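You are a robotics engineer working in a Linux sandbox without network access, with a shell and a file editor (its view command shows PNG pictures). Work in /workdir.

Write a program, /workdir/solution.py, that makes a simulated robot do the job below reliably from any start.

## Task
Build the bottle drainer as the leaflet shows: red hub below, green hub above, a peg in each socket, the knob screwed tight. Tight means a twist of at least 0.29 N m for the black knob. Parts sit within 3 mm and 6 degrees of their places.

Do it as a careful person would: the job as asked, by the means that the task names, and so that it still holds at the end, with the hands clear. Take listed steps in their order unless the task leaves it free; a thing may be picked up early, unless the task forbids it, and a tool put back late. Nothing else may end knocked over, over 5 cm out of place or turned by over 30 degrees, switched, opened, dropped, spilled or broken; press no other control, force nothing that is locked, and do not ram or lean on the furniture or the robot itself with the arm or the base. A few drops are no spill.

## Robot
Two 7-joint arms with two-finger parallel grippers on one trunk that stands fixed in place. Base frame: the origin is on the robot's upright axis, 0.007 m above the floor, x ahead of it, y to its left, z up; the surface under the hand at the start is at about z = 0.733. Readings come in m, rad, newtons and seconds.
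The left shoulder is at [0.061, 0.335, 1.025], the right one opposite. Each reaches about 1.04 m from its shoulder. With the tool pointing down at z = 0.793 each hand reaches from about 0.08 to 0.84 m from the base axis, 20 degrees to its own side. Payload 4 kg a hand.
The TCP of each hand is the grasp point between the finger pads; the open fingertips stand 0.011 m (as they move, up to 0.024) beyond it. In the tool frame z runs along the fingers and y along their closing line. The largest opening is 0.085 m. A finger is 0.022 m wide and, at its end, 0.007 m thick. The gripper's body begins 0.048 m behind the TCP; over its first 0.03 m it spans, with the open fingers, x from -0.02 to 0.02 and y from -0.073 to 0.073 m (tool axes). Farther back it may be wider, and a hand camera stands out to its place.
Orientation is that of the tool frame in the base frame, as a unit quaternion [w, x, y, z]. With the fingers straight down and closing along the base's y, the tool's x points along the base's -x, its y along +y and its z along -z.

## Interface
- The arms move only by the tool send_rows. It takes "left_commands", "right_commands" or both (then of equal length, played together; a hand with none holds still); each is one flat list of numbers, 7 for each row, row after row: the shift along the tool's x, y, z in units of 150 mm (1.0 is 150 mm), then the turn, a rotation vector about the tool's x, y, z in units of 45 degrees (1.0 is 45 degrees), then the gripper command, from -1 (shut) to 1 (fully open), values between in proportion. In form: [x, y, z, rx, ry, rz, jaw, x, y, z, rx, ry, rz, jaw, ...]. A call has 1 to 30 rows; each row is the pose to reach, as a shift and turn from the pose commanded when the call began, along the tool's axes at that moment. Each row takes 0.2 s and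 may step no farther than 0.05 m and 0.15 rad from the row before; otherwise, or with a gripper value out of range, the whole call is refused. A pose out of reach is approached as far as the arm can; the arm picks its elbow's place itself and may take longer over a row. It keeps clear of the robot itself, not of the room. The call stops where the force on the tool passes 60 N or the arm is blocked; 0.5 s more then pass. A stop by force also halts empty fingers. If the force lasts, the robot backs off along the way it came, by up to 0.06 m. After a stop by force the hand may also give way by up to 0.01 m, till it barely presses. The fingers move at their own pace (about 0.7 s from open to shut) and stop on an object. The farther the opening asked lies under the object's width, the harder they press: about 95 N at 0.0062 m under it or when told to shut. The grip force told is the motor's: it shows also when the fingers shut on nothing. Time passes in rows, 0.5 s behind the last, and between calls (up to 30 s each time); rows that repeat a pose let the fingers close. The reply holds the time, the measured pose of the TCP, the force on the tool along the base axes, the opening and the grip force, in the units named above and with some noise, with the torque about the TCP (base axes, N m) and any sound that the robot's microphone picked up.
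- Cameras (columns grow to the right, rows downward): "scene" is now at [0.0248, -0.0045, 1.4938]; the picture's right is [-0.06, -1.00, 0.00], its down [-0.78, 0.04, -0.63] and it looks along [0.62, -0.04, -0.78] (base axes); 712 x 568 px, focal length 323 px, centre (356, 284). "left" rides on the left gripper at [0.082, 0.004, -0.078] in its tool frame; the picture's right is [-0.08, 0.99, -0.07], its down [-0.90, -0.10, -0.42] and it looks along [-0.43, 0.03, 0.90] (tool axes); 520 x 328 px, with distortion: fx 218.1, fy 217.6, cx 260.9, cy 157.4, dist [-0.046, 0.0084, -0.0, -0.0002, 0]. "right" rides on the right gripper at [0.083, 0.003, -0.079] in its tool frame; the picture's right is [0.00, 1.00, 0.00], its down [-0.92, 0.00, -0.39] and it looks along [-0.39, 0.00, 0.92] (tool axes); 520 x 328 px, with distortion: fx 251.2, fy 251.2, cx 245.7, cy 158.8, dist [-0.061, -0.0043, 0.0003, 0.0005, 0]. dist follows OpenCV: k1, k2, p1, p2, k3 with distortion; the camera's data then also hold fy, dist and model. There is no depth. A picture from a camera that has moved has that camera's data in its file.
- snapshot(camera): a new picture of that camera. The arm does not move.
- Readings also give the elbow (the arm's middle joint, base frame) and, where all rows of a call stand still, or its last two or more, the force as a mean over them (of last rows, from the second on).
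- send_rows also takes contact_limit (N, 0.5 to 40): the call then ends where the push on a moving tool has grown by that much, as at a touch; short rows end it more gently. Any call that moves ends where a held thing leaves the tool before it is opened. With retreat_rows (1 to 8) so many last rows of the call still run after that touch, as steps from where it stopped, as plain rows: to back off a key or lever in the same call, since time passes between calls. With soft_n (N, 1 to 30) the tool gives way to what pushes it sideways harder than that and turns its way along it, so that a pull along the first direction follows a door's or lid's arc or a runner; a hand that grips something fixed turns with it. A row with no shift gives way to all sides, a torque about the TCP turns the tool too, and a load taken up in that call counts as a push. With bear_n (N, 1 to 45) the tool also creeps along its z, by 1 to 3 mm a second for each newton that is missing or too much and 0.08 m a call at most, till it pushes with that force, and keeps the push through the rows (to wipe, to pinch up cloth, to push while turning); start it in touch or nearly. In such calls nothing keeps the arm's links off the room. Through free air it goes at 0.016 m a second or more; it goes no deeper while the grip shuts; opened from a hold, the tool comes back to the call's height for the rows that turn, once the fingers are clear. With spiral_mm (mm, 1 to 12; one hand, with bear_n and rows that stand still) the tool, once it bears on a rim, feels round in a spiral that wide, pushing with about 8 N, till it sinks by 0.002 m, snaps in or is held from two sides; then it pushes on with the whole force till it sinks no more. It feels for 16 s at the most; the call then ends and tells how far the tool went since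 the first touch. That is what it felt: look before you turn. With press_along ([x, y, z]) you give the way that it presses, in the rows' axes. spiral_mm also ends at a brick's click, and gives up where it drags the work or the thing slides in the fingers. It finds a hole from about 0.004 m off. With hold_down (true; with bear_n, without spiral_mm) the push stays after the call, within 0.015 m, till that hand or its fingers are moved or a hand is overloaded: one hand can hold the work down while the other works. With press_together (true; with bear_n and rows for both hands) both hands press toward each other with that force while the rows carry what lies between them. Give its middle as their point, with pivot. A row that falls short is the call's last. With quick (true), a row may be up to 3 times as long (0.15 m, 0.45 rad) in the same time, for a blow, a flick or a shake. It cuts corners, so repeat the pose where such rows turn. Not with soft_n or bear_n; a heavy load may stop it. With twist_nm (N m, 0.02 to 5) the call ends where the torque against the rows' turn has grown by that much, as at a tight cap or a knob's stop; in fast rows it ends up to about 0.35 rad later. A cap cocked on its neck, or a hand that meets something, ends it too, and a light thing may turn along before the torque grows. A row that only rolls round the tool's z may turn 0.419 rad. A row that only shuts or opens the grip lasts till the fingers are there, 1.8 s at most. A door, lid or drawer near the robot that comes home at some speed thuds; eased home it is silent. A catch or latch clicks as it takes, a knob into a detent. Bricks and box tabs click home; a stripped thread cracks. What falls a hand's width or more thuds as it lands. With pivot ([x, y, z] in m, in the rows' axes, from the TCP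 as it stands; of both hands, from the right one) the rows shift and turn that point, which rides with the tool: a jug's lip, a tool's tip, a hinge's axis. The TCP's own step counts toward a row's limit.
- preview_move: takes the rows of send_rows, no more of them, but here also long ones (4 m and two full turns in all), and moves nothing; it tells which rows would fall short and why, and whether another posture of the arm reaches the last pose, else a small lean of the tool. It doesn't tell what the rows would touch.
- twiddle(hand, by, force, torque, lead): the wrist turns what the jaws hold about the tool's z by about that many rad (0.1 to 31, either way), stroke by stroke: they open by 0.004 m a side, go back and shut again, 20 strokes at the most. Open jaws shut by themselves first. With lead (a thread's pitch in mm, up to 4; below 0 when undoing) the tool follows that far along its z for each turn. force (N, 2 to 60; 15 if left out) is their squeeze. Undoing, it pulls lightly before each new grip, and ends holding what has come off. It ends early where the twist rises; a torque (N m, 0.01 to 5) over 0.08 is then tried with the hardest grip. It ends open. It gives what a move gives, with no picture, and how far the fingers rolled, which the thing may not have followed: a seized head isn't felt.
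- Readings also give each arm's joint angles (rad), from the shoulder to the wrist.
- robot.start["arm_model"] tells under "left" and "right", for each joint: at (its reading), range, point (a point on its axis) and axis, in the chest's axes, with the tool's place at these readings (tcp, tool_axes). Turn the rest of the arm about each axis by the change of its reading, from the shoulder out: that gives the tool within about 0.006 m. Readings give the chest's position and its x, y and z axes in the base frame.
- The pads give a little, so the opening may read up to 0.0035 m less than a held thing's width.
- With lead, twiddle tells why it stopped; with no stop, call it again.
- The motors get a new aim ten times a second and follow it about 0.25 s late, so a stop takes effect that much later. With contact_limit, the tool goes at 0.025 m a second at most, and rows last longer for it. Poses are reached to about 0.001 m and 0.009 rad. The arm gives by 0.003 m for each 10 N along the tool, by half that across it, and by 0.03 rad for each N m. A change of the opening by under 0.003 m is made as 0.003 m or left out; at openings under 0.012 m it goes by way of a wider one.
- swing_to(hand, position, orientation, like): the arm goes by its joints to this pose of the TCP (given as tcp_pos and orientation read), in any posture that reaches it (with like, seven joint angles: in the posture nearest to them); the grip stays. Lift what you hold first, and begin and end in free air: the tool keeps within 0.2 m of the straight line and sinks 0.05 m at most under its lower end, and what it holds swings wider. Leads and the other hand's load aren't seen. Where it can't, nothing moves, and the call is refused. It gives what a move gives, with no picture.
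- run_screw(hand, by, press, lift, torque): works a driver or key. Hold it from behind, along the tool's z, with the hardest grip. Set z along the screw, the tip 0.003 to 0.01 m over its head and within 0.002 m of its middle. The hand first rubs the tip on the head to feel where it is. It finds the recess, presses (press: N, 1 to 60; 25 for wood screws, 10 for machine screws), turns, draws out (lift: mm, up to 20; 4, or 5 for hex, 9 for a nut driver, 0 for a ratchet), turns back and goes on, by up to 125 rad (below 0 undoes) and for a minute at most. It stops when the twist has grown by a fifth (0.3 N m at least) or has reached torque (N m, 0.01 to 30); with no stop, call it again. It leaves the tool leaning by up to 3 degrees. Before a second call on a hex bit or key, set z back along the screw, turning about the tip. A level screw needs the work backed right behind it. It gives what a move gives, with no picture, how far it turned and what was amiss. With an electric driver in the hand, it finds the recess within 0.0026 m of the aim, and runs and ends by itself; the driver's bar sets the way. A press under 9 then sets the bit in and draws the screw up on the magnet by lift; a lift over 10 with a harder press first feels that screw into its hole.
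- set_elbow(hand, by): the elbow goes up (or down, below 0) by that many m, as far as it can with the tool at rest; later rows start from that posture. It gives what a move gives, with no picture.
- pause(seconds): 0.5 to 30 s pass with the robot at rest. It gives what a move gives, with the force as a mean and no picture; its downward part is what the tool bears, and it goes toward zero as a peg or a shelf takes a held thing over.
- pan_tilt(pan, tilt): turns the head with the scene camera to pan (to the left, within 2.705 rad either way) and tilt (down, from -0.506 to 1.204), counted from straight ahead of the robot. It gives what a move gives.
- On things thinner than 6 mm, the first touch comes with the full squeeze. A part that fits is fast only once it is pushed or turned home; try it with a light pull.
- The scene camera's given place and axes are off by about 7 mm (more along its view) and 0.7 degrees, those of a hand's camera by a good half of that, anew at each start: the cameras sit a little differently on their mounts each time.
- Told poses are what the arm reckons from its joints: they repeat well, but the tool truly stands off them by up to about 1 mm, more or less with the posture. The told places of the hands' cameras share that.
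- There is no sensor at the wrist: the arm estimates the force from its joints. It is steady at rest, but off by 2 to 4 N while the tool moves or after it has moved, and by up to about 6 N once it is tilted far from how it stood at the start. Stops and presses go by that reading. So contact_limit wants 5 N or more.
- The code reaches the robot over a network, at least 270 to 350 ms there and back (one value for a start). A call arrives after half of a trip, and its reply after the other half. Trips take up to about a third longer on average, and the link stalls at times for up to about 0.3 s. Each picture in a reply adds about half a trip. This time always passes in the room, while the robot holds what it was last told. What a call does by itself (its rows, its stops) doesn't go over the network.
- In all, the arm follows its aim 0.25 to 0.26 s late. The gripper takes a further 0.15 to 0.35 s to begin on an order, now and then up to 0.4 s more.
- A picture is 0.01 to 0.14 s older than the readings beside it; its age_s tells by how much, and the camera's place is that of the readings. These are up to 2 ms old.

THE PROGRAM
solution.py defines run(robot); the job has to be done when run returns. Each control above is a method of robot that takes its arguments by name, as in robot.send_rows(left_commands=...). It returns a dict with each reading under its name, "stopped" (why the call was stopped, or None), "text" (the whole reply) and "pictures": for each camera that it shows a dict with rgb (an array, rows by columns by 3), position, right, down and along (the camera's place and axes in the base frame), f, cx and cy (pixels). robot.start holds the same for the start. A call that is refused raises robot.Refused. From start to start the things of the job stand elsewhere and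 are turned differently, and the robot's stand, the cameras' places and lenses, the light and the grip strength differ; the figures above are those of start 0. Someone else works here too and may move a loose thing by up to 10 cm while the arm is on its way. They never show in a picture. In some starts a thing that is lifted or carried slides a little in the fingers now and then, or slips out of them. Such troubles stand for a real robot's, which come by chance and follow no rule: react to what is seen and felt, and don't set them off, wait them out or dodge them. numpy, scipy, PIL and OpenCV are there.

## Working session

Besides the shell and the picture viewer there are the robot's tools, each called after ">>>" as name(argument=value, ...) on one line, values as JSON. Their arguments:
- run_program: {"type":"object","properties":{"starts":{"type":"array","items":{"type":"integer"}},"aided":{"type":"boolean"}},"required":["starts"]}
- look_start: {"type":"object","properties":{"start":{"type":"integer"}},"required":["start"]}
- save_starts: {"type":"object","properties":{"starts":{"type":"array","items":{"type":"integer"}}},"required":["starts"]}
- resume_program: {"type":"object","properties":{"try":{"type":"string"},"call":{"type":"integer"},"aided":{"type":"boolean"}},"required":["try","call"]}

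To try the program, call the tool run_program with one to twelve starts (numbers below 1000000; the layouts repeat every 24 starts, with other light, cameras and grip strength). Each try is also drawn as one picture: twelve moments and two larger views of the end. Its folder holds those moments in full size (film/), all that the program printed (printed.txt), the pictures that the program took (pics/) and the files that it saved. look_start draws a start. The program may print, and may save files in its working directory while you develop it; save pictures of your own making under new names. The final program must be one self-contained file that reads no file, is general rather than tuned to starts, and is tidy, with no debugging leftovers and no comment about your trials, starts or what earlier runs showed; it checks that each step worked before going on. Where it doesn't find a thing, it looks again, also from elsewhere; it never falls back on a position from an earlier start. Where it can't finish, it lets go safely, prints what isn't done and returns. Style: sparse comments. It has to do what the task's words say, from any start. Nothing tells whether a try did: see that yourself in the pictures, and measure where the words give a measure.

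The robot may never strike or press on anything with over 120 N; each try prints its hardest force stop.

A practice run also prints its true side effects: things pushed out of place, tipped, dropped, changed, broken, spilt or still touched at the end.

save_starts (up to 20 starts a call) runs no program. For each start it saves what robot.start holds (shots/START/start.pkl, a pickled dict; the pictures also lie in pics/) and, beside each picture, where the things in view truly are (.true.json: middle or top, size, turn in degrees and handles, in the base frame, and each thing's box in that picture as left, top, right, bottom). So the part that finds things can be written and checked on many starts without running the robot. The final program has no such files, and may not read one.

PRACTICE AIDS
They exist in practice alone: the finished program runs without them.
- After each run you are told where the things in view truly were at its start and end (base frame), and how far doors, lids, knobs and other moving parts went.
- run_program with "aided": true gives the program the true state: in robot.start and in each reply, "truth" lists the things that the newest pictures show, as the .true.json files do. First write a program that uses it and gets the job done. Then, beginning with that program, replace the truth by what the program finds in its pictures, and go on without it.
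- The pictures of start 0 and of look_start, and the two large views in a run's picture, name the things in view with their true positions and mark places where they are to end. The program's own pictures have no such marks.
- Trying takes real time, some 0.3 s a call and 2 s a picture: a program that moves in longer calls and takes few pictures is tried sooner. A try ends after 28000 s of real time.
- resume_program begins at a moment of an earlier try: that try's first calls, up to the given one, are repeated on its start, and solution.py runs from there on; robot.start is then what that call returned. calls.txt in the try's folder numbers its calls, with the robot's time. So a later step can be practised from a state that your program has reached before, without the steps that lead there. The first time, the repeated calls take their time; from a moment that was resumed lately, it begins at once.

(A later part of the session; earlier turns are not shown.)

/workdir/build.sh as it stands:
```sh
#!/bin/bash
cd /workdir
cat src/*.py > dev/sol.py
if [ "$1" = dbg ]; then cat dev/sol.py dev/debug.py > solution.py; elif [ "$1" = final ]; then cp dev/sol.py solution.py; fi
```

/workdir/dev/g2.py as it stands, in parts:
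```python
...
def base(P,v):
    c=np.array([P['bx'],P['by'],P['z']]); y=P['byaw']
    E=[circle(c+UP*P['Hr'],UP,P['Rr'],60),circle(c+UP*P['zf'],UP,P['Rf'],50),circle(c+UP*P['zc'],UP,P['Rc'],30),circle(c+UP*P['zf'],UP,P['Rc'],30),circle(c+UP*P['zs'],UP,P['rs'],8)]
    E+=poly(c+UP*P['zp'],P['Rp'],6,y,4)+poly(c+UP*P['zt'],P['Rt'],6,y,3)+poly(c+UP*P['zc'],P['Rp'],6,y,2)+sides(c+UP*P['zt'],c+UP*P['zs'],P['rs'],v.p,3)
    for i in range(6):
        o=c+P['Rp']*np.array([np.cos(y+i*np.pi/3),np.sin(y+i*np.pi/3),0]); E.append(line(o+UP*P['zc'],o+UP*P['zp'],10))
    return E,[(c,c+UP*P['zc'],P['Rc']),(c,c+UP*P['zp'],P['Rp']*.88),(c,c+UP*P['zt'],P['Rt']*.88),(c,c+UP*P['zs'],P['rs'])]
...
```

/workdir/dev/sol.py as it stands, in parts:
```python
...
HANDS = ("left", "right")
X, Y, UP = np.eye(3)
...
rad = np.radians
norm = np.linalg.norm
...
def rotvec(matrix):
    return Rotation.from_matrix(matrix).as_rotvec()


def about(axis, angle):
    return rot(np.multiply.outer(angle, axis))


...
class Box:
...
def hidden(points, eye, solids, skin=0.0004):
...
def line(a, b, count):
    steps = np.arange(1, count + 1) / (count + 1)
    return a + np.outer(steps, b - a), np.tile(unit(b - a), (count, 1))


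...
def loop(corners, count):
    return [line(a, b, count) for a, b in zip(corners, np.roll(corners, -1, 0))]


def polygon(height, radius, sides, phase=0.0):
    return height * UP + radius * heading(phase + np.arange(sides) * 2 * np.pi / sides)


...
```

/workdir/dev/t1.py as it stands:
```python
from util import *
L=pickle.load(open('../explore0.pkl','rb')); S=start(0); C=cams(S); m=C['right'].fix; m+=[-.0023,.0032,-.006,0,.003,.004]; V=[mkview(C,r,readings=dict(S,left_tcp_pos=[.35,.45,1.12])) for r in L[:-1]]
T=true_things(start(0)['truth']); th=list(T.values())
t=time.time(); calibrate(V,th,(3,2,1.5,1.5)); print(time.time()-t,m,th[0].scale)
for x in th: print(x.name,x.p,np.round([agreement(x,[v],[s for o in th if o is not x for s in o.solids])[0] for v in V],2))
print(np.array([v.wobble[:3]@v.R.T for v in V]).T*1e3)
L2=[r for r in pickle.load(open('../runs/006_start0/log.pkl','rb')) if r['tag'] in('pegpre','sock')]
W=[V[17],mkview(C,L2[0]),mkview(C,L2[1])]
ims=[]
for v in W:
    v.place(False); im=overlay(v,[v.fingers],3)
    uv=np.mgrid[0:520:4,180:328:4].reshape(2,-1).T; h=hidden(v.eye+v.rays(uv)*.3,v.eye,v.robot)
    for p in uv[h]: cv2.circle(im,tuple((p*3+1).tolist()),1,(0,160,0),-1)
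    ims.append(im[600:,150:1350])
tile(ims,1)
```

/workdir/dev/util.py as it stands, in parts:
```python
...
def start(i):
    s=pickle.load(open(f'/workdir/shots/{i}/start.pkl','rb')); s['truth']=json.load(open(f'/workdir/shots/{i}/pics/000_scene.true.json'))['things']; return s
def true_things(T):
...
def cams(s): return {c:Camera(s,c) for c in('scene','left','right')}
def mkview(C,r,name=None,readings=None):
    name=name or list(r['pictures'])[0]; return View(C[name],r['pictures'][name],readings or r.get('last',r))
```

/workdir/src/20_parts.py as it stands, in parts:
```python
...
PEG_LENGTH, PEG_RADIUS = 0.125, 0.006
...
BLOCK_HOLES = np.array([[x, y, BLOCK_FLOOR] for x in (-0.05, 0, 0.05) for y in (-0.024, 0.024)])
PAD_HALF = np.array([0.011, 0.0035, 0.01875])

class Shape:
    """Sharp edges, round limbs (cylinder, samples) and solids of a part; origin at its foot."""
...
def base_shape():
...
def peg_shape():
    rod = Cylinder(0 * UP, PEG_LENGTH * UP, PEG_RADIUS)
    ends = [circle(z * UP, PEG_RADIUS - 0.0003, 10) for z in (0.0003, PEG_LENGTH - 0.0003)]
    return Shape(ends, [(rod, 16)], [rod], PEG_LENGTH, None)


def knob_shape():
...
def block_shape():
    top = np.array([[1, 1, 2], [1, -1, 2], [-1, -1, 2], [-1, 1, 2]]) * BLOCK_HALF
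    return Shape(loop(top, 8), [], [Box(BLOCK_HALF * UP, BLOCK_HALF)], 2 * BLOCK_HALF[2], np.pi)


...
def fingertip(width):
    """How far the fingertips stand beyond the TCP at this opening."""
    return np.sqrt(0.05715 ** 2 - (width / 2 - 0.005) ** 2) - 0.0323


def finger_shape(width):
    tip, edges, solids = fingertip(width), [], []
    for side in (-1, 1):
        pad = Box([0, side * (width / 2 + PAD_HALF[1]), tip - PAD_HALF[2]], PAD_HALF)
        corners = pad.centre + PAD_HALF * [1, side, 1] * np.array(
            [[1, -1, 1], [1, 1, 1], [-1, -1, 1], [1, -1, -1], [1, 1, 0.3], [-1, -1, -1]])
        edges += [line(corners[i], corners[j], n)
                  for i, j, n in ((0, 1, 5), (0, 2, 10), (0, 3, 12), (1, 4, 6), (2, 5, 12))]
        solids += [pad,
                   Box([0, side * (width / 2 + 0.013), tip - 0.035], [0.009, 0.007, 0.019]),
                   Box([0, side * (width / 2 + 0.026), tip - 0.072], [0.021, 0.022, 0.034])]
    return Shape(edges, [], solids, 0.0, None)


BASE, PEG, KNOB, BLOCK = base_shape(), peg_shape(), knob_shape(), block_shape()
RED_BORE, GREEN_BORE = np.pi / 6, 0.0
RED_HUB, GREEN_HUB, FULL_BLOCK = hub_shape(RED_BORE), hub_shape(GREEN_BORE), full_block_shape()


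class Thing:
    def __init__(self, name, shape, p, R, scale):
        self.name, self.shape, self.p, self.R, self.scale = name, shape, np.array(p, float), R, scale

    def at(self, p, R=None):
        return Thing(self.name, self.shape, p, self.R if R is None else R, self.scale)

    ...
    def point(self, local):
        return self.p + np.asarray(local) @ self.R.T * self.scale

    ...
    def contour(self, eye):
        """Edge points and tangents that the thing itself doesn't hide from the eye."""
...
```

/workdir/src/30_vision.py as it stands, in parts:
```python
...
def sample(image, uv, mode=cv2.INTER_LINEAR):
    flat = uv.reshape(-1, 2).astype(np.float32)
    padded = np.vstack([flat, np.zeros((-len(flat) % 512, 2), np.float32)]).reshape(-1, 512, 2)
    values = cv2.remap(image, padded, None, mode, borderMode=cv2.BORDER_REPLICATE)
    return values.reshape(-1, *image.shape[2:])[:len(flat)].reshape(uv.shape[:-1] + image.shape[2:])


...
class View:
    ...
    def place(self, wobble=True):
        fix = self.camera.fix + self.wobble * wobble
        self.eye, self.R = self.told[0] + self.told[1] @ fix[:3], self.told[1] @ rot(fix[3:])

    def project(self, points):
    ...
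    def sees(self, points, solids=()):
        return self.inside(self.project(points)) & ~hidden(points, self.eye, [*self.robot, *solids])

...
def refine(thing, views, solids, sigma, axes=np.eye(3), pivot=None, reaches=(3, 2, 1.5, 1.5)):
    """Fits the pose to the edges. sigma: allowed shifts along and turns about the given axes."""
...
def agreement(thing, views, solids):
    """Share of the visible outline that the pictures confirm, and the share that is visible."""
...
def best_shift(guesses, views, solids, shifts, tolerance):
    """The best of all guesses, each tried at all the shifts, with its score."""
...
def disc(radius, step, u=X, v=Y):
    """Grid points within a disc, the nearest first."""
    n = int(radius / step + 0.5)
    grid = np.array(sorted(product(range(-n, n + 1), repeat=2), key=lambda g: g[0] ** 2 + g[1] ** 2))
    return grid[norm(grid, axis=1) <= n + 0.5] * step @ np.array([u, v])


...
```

```bash
cd /workdir; python3 - <<'E'
s=open('src/20_parts.py').read()
old=s[s.index('def finger_shape'):s.index('BASE, PEG, KNOB')]
new='''def finger_shape(width):
    tip, edges, solids = fingertip(width), [], []
    for side in (-1, 1):
        pad = Box([0, side * (width / 2 + PAD_HALF[1]), tip - PAD_HALF[2]], PAD_HALF)
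        corners = pad.centre + PAD_HALF * [1, side, 1] * np.array(
            [[1, -1, 1], [1, 1, 1], [-1, -1, 1], [1, -0.47, 1], [1, -0.47, -1], [1, 1, -1], [-1, -1, -1]])
        edges += [line(corners[i], corners[j], n)
                  for i, j, n in ((0, 1, 5), (0, 2, 10), (3, 4, 12), (1, 5, 12), (2, 6, 12), (4, 5, 5))]
        solids += [pad,
                   Box([0, side * (width / 2 + 0.012), tip - 0.03], [0.008, 0.005, 0.022]),
                   Box([0, side * (width / 2 + 0.018), tip - 0.072], [0.014, 0.016, 0.034]),
                   Box([0, side * (width / 2 + 0.026), tip - 0.08], [0.02, 0.026, 0.032])]
    return Shape(edges, [], solids, 0.0, None)


def leaflet_shape():
    """An A3 board that leans back along its x."""
    lean = about(Y, rad(30))
    corners = np.array([[0, 0.21, 0], [0, -0.21, 0], [0, -0.21, 0.297], [0, 0.21, 0.297]]) @ lean.T
    board = Box(lean @ [0.01, 0, 0.1485], [0.01, 0.21, 0.1485], lean)
    return Shape(loop(corners, 30), [], [board], 0.257, 2 * np.pi,
                 [Box(board.centre, board.half + 0.004, lean), Box([0.11, 0, 0.05], [0.05, 0.21, 0.05])])


'''
s=s.replace(old,new).replace("PAD_HALF = np.array([0.011, 0.0035, 0.01875])","PAD_HALF = np.array([0.0106, 0.0035, 0.01845])")
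s=s.replace("BASE, PEG, KNOB, BLOCK = base_shape(), peg_shape(), knob_shape(), block_shape()","BASE, PEG, KNOB, BLOCK, LEAFLET = base_shape(), peg_shape(), knob_shape(), block_shape(), leaflet_shape()")
open('src/20_parts.py','w').write(s)
E
./build.sh; cd dev; cat > t5.py <<'E'
from util import *
L=pickle.load(open('../explore0.pkl','rb')); S=start(0); C=cams(S); m=C['right'].fix
V=[mkview(C,S,'right')]+[mkview(C,r,readings=dict(S,left_tcp_pos=[.35,.45,1.12])) for r in L[:-1]]
for v in V[::2]:
    f=v.fingers; v.robot=[]
    sh=np.vstack([disc(.008,.0007,v.R[:,0],v.R[:,1])+v.R[:,2]*z for z in np.arange(-.012,.013,.002)])
    f=best_shift([f],[v],[],sh,2)[1]; f=refine(f,[v],[],[.01]*3+[.02]*3)
    print(np.r_[(f.p-v.tool[0])@v.tool[1],rotvec(v.tool[1].T@f.R)]*1e3,agreement(f,[v],[]))
E
python3 t5.py
```

```text
[-0.12    2.2088  7.6509  5.6395  0.6008 -2.4366] (np.float32(0.86069834), 1.0)
[-0.137   2.2163  7.6694  5.3287  0.372  -1.9803] (np.float32(0.8564112), 1.0)
[-0.1268  2.206   7.6015  6.1459 -0.8015 -1.1839] (np.float32(0.7828842), 1.0)
[-0.1378  2.2243  7.6747  5.6298 -0.4275 -1.447 ] (np.float32(0.8170443), 1.0)
[-0.1413  2.2265  7.6581  6.1324 -0.2936 -0.4085] (np.float32(0.85801727), 1.0)
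[-0.1032  2.2025  7.7013  4.8787  1.682  -2.6981] (np.float32(0.84909433), 1.0)
[-0.1313  2.2259  7.6762  5.2215  1.0732 -2.259 ] (np.float32(0.86138165), 1.0)
[-0.1106  2.2181  7.7017  5.0826  1.2423 -2.7827] (np.float32(0.8528546), 1.0)
[-0.1291  2.1956  7.6761  4.7855  0.269  -3.2134] (np.float32(0.8572073), 1.0)
[-0.0937  2.2361  7.6727  5.8366  2.805  -0.2763] (np.float32(0.8566061), 1.0)
```

```bash
cd /workdir/dev; sed -i 's/ims.append(im\[600:,150:1350\])/ims.append(im[620:900,250:1250]); v.robot=[]; print(agreement(v.fingers,[v],[]))/' t1.py; python3 t1.py | sed -n '1p;11,20p'
```

```text
1.303661584854126 [-0.0025  0.0028 -0.0071 -0.0011  0.0038  0.0042] 1.0134433181468694
(np.float32(0.84733605), 1.0)
(np.float32(0.7943001), 1.0)
(np.float32(0.28415155), 1.0)
```

View /workdir/view/a.png

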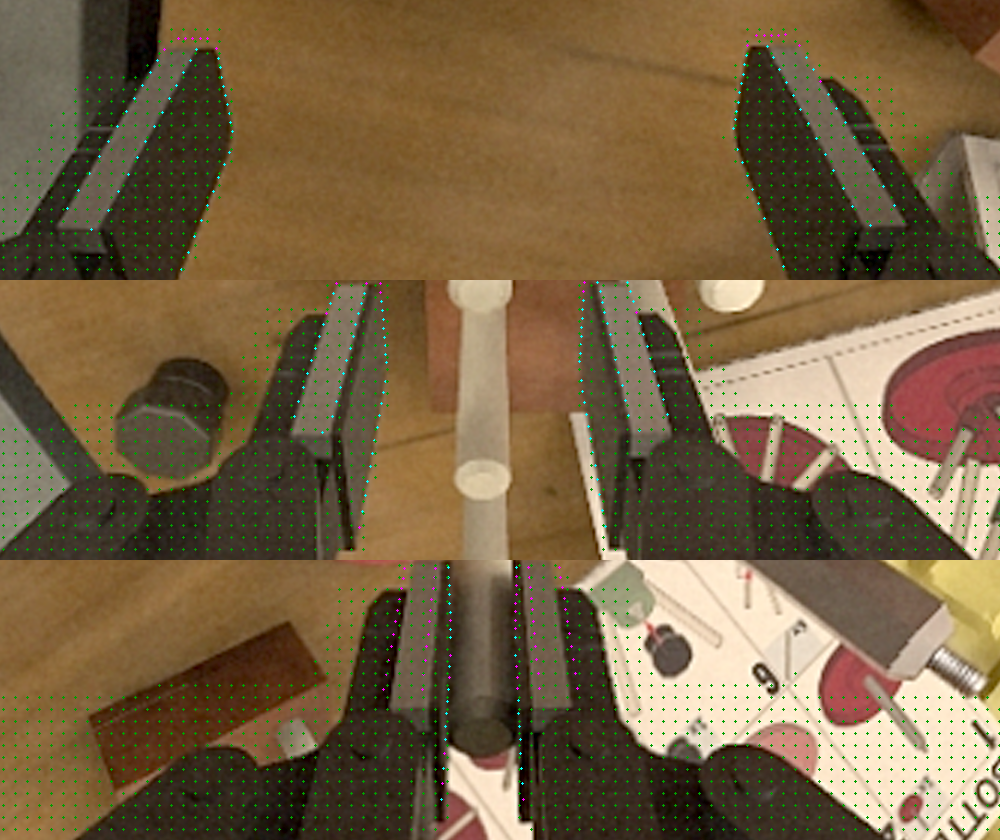

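```bash
cd /workdir; python3 - <<'E'
s=open('src/20_parts.py').read()
old=s[s.index("        corners = pad.centre + PAD_HALF"):s.index("        solids += [pad,")]
new='''        for a, b, count in (((0.7, -1, 1), (-0.7, -1, 1), 10), ((1, -0.47, 0.8), (1, -0.47, -1), 12),
                            ((1, 1, 0.8), (1, 1, -1), 12), ((-1, -1, 0.8), (-1, -1, -1), 12),
                            ((1, -0.47, -1), (1, 1, -1), 5)):
            edges.append(line(*(pad.centre + PAD_HALF * [1, side, 1] * np.array([a, b])), count))
'''
open('src/20_parts.py','w').write(s.replace(old,new))
E
cat > src/40_search.py <<'E'
# ---------------------------------------------------------------- finding things

CELL = 0.004
GRID = np.stack(np.meshgrid(np.arange(0.16, 1.12, CELL), np.arange(-0.8, 0.8, CELL), [0.0], indexing="ij"), -1)[:, :, 0]
STANDING = np.array([0.01, 0.01, 0.0007, 0, 0, 0.2])


def tint(view, colour):
    """How red, green, white or black each pixel is."""
    r, g, b = np.moveaxis(np.log(view.smooth + 10), 2, 0)
    if colour == "red":
        return r - g
    if colour == "green":
        return g - r
    if colour == "white":
        return np.minimum(np.minimum(r, g), b)
    return 0.5 * b - 1.5 * np.maximum(r, g)


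def peaks(score, radius, count):
    """Grid places and values of the highest local maxima."""
    size = 2 * int(radius / CELL) + 1
    cells = np.argwhere((score >= cv2.dilate(score, np.ones((size, size)))) & (score > 0))
    cells = sorted(map(tuple, cells), key=lambda cell: -score[cell])[:count]
    return [(GRID[cell], float(score[cell])) for cell in cells]


def shifted(plan, offset):
    move = np.array([[1, 0, -offset[1] / CELL], [0, 1, -offset[0] / CELL]])
    return cv2.warpAffine(plan, move, plan.shape[1::-1], borderMode=cv2.BORDER_REPLICATE)


def in_sight(view, z, solids):
    coarse = GRID[::2, ::2] + z * UP
    mask = view.sees(coarse.reshape(-1, 3), solids).reshape(coarse.shape[:2]).astype(np.uint8)
    return cv2.resize(mask, GRID.shape[1::-1], interpolation=cv2.INTER_NEAREST) > 0


def spots(view, colour, z, inner, outer, solids=(), count=4):
    """Places at height z where a patch of that colour stands out from its surroundings."""
    plan = sample(tint(view, colour), view.project(GRID + z * UP))
    fine = cv2.GaussianBlur(plan, (0, 0), 1.2)
    around = np.sort([shifted(fine, offset) for offset in polygon(0, outer, 12)], 0)
    score = cv2.GaussianBlur(plan, (0, 0), inner / CELL / 2) - around[8]
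    return [(p + z * UP, value) for p, value in peaks(score * in_sight(view, z, solids), outer / 2, count)]


def contrast(thing, views, colour, solids):
    """How much more of that colour the thing's picture has than a band around it."""
    values = []
    for view in views:
        uv = view.contour(thing, solids)[1]
        if len(uv) < 10:
            continue
        low, high = np.maximum(uv.min(0) - 8, 0), np.minimum(uv.max(0) + 8, view.size - 1)
        pixels = np.stack(np.meshgrid(*np.linspace(low, high, 40).T), -1).reshape(-1, 2)
        rays, reach = view.rays(pixels), norm(thing.middle - view.eye)
        free = view.sees(view.eye + rays * reach, solids)
        within = hidden(view.eye + rays * (reach + 0.3), view.eye, thing.bulk)
        level = sample(tint(view, colour), pixels)
        if (free & within).sum() > 5 and (free & ~within).sum() > 5:
            values.append(np.median(level[free & within]) - np.median(level[free & ~within]))
    return float(np.mean(values)) if values else 0.0


def settle(guess, views, solids, radius, yaw_range=None, sigma=STANDING):
    """Searches round a guess, sliding it over the table and turning it, then fits it closely."""
    pixel = min(norm(guess.middle - v.eye) / v.focal[0] for v in views)
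    arm = max(norm((guess.point(guess.shape.points) - guess.middle)[:, :2], axis=1).max(), 0.01)
    step = max(2 * pixel, radius / 10)
    if yaw_range is None:
        yaw_range = (guess.shape.period or 0) / 2
    count = int(np.ceil(yaw_range * arm / (1.5 * step)))
    turns = [about(UP, a) for a in np.linspace(-yaw_range, yaw_range, 2 * count + 1)]
    guesses = [guess.at(guess.middle + R @ (guess.p - guess.middle), R @ guess.R) for R in turns]
    found = best_shift(guesses, views, solids, disc(radius, step), step / pixel)[1]
    if step > 3 * pixel:
        return settle(found, views, solids, 2 * step, min(yaw_range, 2 * step / arm), sigma)
    return refine(found, views, solids, sigma, pivot=found.middle)


def post_yaw(base, views, solids):
    """Turns the base to where its six-sided post fits best."""
    guesses = [base.at(base.p, about(UP, a)) for a in rad(np.arange(0, 60, 3))]
    return best_shift(guesses, views, solids, disc(0.001, 0.0005), 1.0)[1]


def block_guesses(view, z, solids, count=5):
    """Places and turns at which six thin white uprights stand in two rows."""
    width = 2 * int(2 * PEG_RADIUS * view.focal[0] / (view.eye[2] - z - PEG_LENGTH)) + 1
    ridge = np.minimum(cv2.morphologyEx(tint(view, "white"), cv2.MORPH_TOPHAT, np.ones((width, width))), 0.7)
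    layers = np.sort([sample(ridge, view.project(GRID + (z + h) * UP)) for h in np.linspace(0.045, 0.125, 8)], 0)
    below = sample(ridge, view.project(GRID + (z + 0.015) * UP))
    upright = cv2.GaussianBlur(layers[:6].mean(0) - 0.2 * below, (0, 0), 0.7) * in_sight(view, z + 0.08, solids)
    upright -= cv2.GaussianBlur(upright, (0, 0), 5)
    turns = about(UP, rad(np.arange(0, 180, 5)))
    scores = np.array([sum(shifted(upright, 0.97 * R @ hole) for hole in BLOCK_HOLES) for R in turns])
    found = []
    for p, _ in peaks(scores.max(0), 0.03, count):
        i, j = np.round((p - GRID[0, 0])[:2] / CELL).astype(int)
        found.append((p + z * UP, turns[scores[:, i, j].argmax()]))
    return found


def find_leaflet(base, views, solids):
    """The board behind the base: bright within its outline and darker outside it."""
    best = -1.0, None
    shifts = disc(0.27, 0.008) + [0.25, 0, 0]
    for yaw in rad(np.arange(-45, 46, 3)):
        guess = Thing("leaflet", LEAFLET, base.p, about(UP, yaw), 1.0)
        edge = guess.point(LEAFLET.points[::3])
        inward = 0.01 * np.cross(LEAFLET.tangents[::3], LEAFLET.solids[0].R[:, 0]) @ guess.R.T
        step = 0
        for view in views:
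            white = tint(view, "white")
            inner, outer = (sample(white, view.project(edge + d + shifts[:, None])) for d in (inward, -inward))
            step = step + np.clip(inner - outer, -0.3, 0.6).mean(1) + 0.3 * inner.mean(1)
        if step.max() > best[0]:
            best = step.max(), guess.at(base.p + shifts[step.argmax()])
    return refine(best[1], views, solids, STANDING, reaches=(5, 3, 2))


def seat_camera(view):
    """First correction of a hand camera's place, from where it sees its own open fingers."""
    layers = [disc(0.01, 0.0008, *view.R.T[:2]) + depth * view.R[:, 2] for depth in np.arange(-0.016, 0.017, 0.002)]
    covering, view.robot = view.robot, []
    fingers = best_shift([view.fingers], [view], [], np.vstack(layers), 2.0)[1]
    fingers = refine(fingers, [view], [], [0.01] * 3 + [0.01] * 3)
    found = agreement(fingers, [view], [])[0] > 0.55
    view.robot = covering
    if found:
        view.camera.fix[:3] += (view.fingers.p - fingers.p) @ view.R
        view.place()
    return found


E
./build.sh; cd dev; cat > t6.py <<'E'
from util import *
import os
ids=sorted(int(x) for x in os.listdir('../shots'))
for i in ids:
    S=start(i); C=cams(S); v=mkview(C,S,'scene'); T=true_things(S['truth']); z=.74; t0=time.time(); o=[]; sol=[]
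    def err(t,n): return round(1e3*norm((t.p-T[n].p)[:2])) if n in T else -1
    sg=STANDING*[1,1,10,1,1,1]
    for n,sh,col,h,a,b in(('drainer base',BASE,'red',.02,.09,.135),('red hub',RED_HUB,'red',.04,.035,.075),('green hub',GREEN_HUB,'green',.04,.035,.075),('black knob',KNOB,'black',.02,.02,.04)):
        c=[]
        for p,val in spots(v,col,z+h,a,b,sol):
            t=settle(Thing(n,sh,p-h*UP,np.eye(3),.97),[v],sol,.02,0 if sh is BASE else None,sg); c.append((round(float(agreement(t,[v],sol)[0]),2),round(val,2),err(t,n),t))
        c.sort(key=lambda x:-x[0]-min(x[1],.5)); o.append(n[:3]+' %.2f %.2f %d|%.2f %.2f'%(c[0][:3]+c[1][:2])); sol+=c[0][3].bulk
        if sh is BASE:
            lf=find_leaflet(c[0][3],[v],sol); o.append('L%.2f'%agreement(lf,[v],sol)[0]); sol+=lf.solids
    c=[]
    for p,R in block_guesses(v,z,sol,8):
        t=settle(Thing('b',FULL_BLOCK,p,R,.97),[v],sol,.012,.1,sg); c.append((round(float(agreement(t,[v],sol)[0]),2),min(err(t,'block0'),err(t,'block1'))))
    print(i,*o,sorted(c)[:-5:-1],[int(seat_camera(mkview(C,S,h))) for h in HANDS],round(time.time()-t0))
E
python3 t6.py | tr -d ',()'
```

```text
0 dra 0.79 0.80 25|0.22 0.28 L0.82 red 0.73 0.70 14|0.30 0.30 gre 0.75 0.58 26|0.27 0.29 bla 0.74 0.94 33|0.44 0.72 [0.89 20 0.76 30 0.72 52 0.5 55] [1 1] 1
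1 dra 0.75 0.89 17|0.20 0.35 L0.64 red 0.75 0.90 7|0.34 0.29 gre 0.74 0.72 2|0.25 0.39 bla 0.75 0.78 5|0.33 0.77 [0.87 8 0.64 35 0.61 40 0.37 102] [1 1] 1
2 dra 0.75 0.90 14|0.36 0.29 L0.69 red 0.73 0.64 4|0.36 0.43 gre 0.80 0.48 10|0.30 0.29 bla 0.28 0.88 640|0.23 0.79 [0.79 5 0.56 55 0.54 38 0.39 80] [1 1] 1
3 dra 0.73 0.53 6|0.23 0.36 L0.78 red 0.75 0.85 6|0.30 0.52 gre 0.70 0.66 6|0.23 0.38 bla 0.77 0.91 5|0.36 0.97 [0.88 7 0.84 6 0.45 68 0.32 300] [1 1] 1
4 dra 0.72 0.63 12|0.30 0.24 L0.92 red 0.69 0.65 13|0.36 0.33 gre 0.74 0.64 15|0.24 0.41 bla 0.79 0.95 18|0.49 0.96 [0.86 10 0.57 18 0.56 38 0.41 43] [1 1] 1
5 dra 0.84 0.70 14|0.21 0.36 L0.91 red 0.72 0.86 19|0.31 0.34 gre 0.73 0.53 20|0.18 0.11 bla 0.47 0.69 766|0.37 0.80 [0.81 22 0.76 23 0.48 75 0.43 172] [1 1] 1
6 dra 0.78 0.66 4|0.29 0.29 L0.83 red 0.80 0.87 10|0.32 0.35 gre 0.76 0.49 3|0.23 0.39 bla 0.78 0.77 18|0.45 0.73 [0.85 10 0.59 69 0.55 39 0.44 217] [1 1] 1
7 dra 0.62 0.73 10|0.27 0.29 L0.92 red 0.65 0.68 9|0.33 0.25 gre 0.68 0.70 8|0.30 0.21 bla 0.85 0.89 17|0.48 1.02 [0.66 15 0.49 69 0.44 265 0.44 204] [1 1] 1
8 dra 0.74 0.61 1|0.31 0.32 L0.72 red 0.75 0.66 3|0.36 0.19 gre 0.71 0.65 5|0.19 0.58 bla 0.35 0.80 898|0.35 0.64 [0.86 11 0.86 5 0.55 58 0.51 248] [1 1] 1
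9 dra 0.79 0.42 9|0.17 0.25 L0.77 red 0.77 0.67 10|0.32 0.39 gre 0.73 0.69 8|0.27 0.31 bla 0.73 0.77 8|0.23 0.84 [0.88 9 0.87 6 0.41 174 0.21 186] [1 1] 1
10 dra 0.78 0.58 8|0.19 0.19 L0.78 red 0.64 0.45 4|0.28 0.42 gre 0.70 0.67 5|0.24 0.35 bla 0.55 0.95 825|0.44 0.69 [0.79 1 0.64 33 0.64 30 0.44 58] [1 1] 1
11 dra 0.57 0.57 18|0.18 0.33 L0.70 red 0.74 0.93 23|0.28 0.49 gre 0.68 0.61 16|0.23 0.37 bla 0.42 0.73 794|0.36 0.73 [0.8 17 0.45 205 0.31 157 0.29 78] [1 1] 1
12 dra 0.83 0.72 6|0.22 0.32 L0.54 red 0.77 0.72 18|0.32 0.22 gre 0.75 0.48 5|0.33 0.16 bla 0.83 0.60 10|0.35 0.76 [0.85 16 0.8 23 0.46 56 0.43 218] [1 1] 1
13 dra 0.79 0.86 4|0.23 0.45 L0.71 red 0.76 1.06 6|0.31 0.44 gre 0.81 0.59 3|0.28 0.35 bla 0.79 0.87 3|0.43 0.78 [0.97 6 0.9 3 0.87 29 0.56 49] [1 1] 1
14 dra 0.68 0.52 27|0.19 0.24 L0.63 red 0.73 0.59 20|0.37 0.46 gre 0.70 0.82 18|0.26 0.37 bla 0.41 0.77 812|0.31 0.70 [0.82 27 0.58 70 0.49 65 0.49 6] [1 1] 1
15 dra 0.75 0.63 10|0.34 0.25 L0.90 red 0.74 0.80 3|0.37 0.29 gre 0.71 0.48 1|0.26 0.30 bla 0.80 0.83 4|0.45 0.90 [0.9 2 0.7 28 0.63 9 0.56 23] [1 1] 1
16 dra 0.59 0.64 19|0.25 0.25 L0.83 red 0.72 0.80 6|0.36 0.41 gre 0.65 0.45 1|0.30 0.08 bla 0.28 0.86 260|0.26 0.69 [0.67 12 0.66 10 0.48 33 0.44 166] [1 1] 1
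17 dra 0.74 0.58 20|0.32 0.32 L0.75 red 0.74 0.72 16|0.34 0.50 gre 0.70 0.58 16|0.32 0.11 bla 0.79 0.77 19|0.40 0.80 [0.85 18 0.55 29 0.52 38 0.46 147] [1 1] 1
18 dra 0.79 0.61 19|0.28 0.27 L0.84 red 0.77 0.64 7|0.30 0.19 gre 0.75 0.55 9|0.23 0.31 bla 0.35 0.73 595|0.25 0.92 [0.86 4 0.75 10 0.67 38 0.47 35] [1 1] 1
19 dra 0.76 0.53 6|0.51 0.11 L0.77 red 0.70 0.65 1|0.31 0.36 gre 0.74 0.58 5|0.38 0.38 bla 0.76 0.77 16|0.33 0.81 [0.84 2 0.82 5 0.6 53 0.43 226] [1 1] 1
20 dra 0.73 0.84 10|0.25 0.26 L0.71 red 0.73 0.63 16|0.38 0.48 gre 0.74 0.47 11|0.24 0.34 bla 0.46 0.83 578|0.34 0.73 [0.89 17 0.51 38 0.5 186 0.46 37] [1 1] 1
21 dra 0.77 0.39 11|0.27 0.23 L0.62 red 0.69 0.69 9|0.33 0.42 gre 0.71 0.77 14|0.26 0.33 bla 0.80 0.79 12|0.41 0.72 [0.83 16 0.82 9 0.38 242 0.2 253] [1 1] 1
22 dra 0.78 0.46 9|0.32 0.24 L0.65 red 0.74 0.65 16|0.31 0.47 gre 0.73 0.68 6|0.26 0.43 bla 0.81 0.88 13|0.45 0.90 [0.9 16 0.87 12 0.38 221 0.38 116] [1 1] 1
23 dra 0.68 0.56 3|0.36 0.25 L0.78 red 0.76 0.73 7|0.27 0.39 gre 0.71 0.52 3|0.27 0.31 bla 0.65 0.87 6|0.49 1.07 [0.85 2 0.78 7 0.44 134 0.33 99] [1 1] 1
24 dra 0.84 0.51 22|0.34 0.26 L0.82 red 0.74 0.69 14|0.33 0.21 gre 0.75 0.54 14|0.30 0.37 bla 0.81 0.84 16|0.42 0.67 [0.76 21 0.58 25 0.43 44 0.41 83] [1 1] 1
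25 dra 0.71 0.62 16|0.20 0.28 L0.84 red 0.65 0.72 5|0.27 0.20 gre 0.69 0.49 2|0.25 0.30 bla 0.74 0.73 7|0.35 0.74 [0.81 3 0.8 5 0.57 72 0.37 195] [1 1] 1
26 dra 0.75 0.65 9|0.35 0.22 L0.72 red 0.72 0.73 16|0.41 0.43 gre 0.71 0.65 15|0.25 0.40 bla 0.41 0.86 901|0.32 0.90 [0.77 18 0.74 19 0.64 24 0.43 21] [1 1] 1
27 dra 0.75 0.86 16|0.45 0.14 L0.78 red 0.74 0.75 12|0.28 0.49 gre 0.63 0.58 16|0.25 0.36 bla 0.80 0.74 9|0.34 0.75 [0.94 17 0.77 14 0.74 17 0.44 44] [1 1] 1
28 dra 0.74 0.68 10|0.09 0.27 L0.79 red 0.67 0.61 5|0.25 0.19 gre 0.77 0.55 6|0.25 0.34 bla 0.79 0.95 10|0.49 0.96 [0.86 2 0.66 27 0.53 34 0.44 101] [1 1] 1
29 dra 0.75 0.58 12|0.31 0.29 L0.78 red 0.72 0.73 11|0.32 0.40 gre 0.72 0.51 10|0.41 0.28 bla 0.84 0.75 10|0.40 0.80 [0.82 6 0.49 25 0.41 48 0.38 188] [1 1] 1
30 dra 0.78 0.72 15|0.28 0.33 L0.82 red 0.75 0.81 13|0.29 0.46 gre 0.72 0.36 14|0.23 0.41 bla 0.79 0.69 12|0.50 0.72 [0.86 14 0.57 50 0.46 45 0.34 221] [1 1] 1
31 dra 0.74 0.55 10|0.23 0.35 L0.78 red 0.72 0.86 11|0.28 0.31 gre 0.72 0.60 8|0.25 0.35 bla 0.83 0.84 14|0.44 0.90 [0.81 7 0.71 12 0.46 72 0.45 239] [1 1] 1
32 dra 0.73 0.64 11|0.21 0.32 L0.81 red 0.77 0.74 8|0.35 0.19 gre 0.76 0.53 6|0.21 0.34 bla 0.77 1.04 16|0.34 1.04 [0.89 9 0.86 7 0.55 58 0.44 195] [1 1] 1
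33 dra 0.77 0.57 8|0.32 0.23 L0.75 red 0.74 0.93 12|0.30 0.48 gre 0.73 0.56 8|0.25 0.32 bla 0.71 0.87 16|0.17 0.77 [0.86 11 0.78 6 0.44 184 0.38 192] [1 1] 1
34 dra 0.77 0.64 15|0.29 0.17 L0.93 red 0.75 0.56 20|0.36 0.52 gre 0.73 0.67 14|0.26 0.41 bla 0.49 1.06 820|0.32 0.90 [0.86 13 0.77 23 0.41 225 0.36 189] [1 1] 1
35 dra 0.59 0.69 4|0.35 0.19 L0.69 red 0.67 0.77 3|0.30 0.52 gre 0.67 0.48 7|0.38 0.17 bla 0.56 0.72 842|0.16 0.70 [0.77 4 0.73 2 0.52 42 0.39 172] [1 1] 1
43 dra 0.72 0.60 16|0.33 0.29 L0.65 red 0.78 0.57 20|0.34 0.45 gre 0.75 0.75 16|0.34 0.21 bla 0.76 0.77 15|0.22 0.65 [0.84 13 0.83 19 0.66 58 0.44 233] [1 1] 1
49 dra 0.77 0.62 19|0.15 0.35 L0.59 red 0.77 0.92 5|0.28 0.33 gre 0.70 0.57 7|0.29 0.38 bla 0.33 0.71 792|0.12 0.67 [0.86 16 0.64 36 0.59 46 0.46 204] [1 1] 1
67 dra 0.76 0.43 4|0.34 0.17 L0.73 red 0.76 0.68 5|0.32 0.40 gre 0.75 0.74 3|0.25 0.23 bla 0.75 0.78 9|0.41 0.81 [0.85 5 0.56 25 0.42 240 0.25 216] [1 1] 1
73 dra 0.73 0.58 31|0.18 0.39 L0.85 red 0.73 0.99 23|0.19 0.24 gre 0.76 0.66 16|0.34 0.37 bla 0.76 0.86 11|0.39 0.90 [0.84 18 0.82 26 0.39 176 0.38 86] [1 1] 1
1001 dra 0.81 0.63 12|0.27 0.27 L0.66 red 0.71 0.60 7|0.33 0.43 gre 0.73 0.59 7|0.29 0.31 bla 0.79 0.81 4|0.39 0.80 [0.84 6 0.77 5 0.43 167 0.42 210] [1 1] 1
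5003 dra 0.71 0.47 27|0.18 0.23 L0.62 red 0.78 0.62 17|0.27 0.41 gre 0.69 0.63 19|0.29 0.32 bla 0.35 0.70 815|0.21 0.71 [0.77 20 0.76 17 0.55 62 0.37 192] [1 1] 1
```

```bash
cd /workdir && ls -la . src dev && cat build.sh
```

```text
.:
total 10788
drwxr-xr-x  9 agent agent     4096 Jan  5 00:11 .
drwxr-xr-x 22 root  root      4096 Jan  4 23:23 ..
-rwxr-xr-x  1 agent agent      175 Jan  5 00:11 build.sh
drwxr-xr-x  2 agent agent     4096 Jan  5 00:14 dev
-rw-r--r--  1 agent agent 10991211 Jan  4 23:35 explore0.pkl
-rw-r--r--  1 agent agent      276 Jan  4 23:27 mk.py
drwxr-xr-x  2 agent agent     4096 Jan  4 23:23 pics
drwxr-xr-x  7 agent agent     4096 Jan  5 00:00 runs
drwxr-xr-x 44 agent agent     4096 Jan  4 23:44 shots
-rw-r--r--  1 agent agent     3097 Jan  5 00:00 solution.py
drwxr-xr-x  2 agent agent     4096 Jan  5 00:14 src
drwxr-xr-x  3 agent agent     4096 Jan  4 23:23 start0
drwxr-xr-x  2 agent agent     4096 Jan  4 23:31 view

dev:
total 100
drwxr-xr-x 2 agent agent  4096 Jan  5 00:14 .
drwxr-xr-x 9 agent agent  4096 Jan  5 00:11 ..
-rw-r--r-- 1 agent agent   517 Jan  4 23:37 P.pkl
-rw-r--r-- 1 agent agent  1527 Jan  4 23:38 P2.pkl
-rw-r--r-- 1 agent agent  2319 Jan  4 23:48 exp_lib.py
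-rw-r--r-- 1 agent agent   615 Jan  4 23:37 g1.py
-rw-r--r-- 1 agent agent  3080 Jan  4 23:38 g2.py
-rw-r--r-- 1 agent agent  5396 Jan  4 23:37 geo.py
-rw-r--r-- 1 agent agent   911 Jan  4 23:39 k1.py
-rw-r--r-- 1 agent agent 31960 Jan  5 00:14 sol.py
-rw-r--r-- 1 agent agent  1010 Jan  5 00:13 t1.py
-rw-r--r-- 1 agent agent   280 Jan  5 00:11 t2.py
-rw-r--r-- 1 agent agent  1695 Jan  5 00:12 t3.py
-rw-r--r-- 1 agent agent  1019 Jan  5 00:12 t4.py
-rw-r--r-- 1 agent agent   515 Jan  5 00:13 t5.py
-rw-r--r-- 1 agent agent  1313 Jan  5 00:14 t6.py
-rw-r--r-- 1 agent agent  1966 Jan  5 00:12 util.py

src:
total 48
drwxr-xr-x 2 agent agent  4096 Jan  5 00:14 .
drwxr-xr-x 9 agent agent  4096 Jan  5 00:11 ..
-rw-r--r-- 1 agent agent  5192 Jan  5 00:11 10_geometry.py
-rw-r--r-- 1 agent agent  7396 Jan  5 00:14 20_parts.py
-rw-r--r-- 1 agent agent 12688 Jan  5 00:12 30_vision.py
-rw-r--r-- 1 agent agent  6684 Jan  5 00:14 40_search.py
#!/bin/bash
cd /workdir
cat src/*.py > dev/sol.py
if [ "$1" = dbg ]; then cat dev/sol.py dev/debug.py > solution.py; elif [ "$1" = final ]; then cp dev/sol.py solution.py; fi
```

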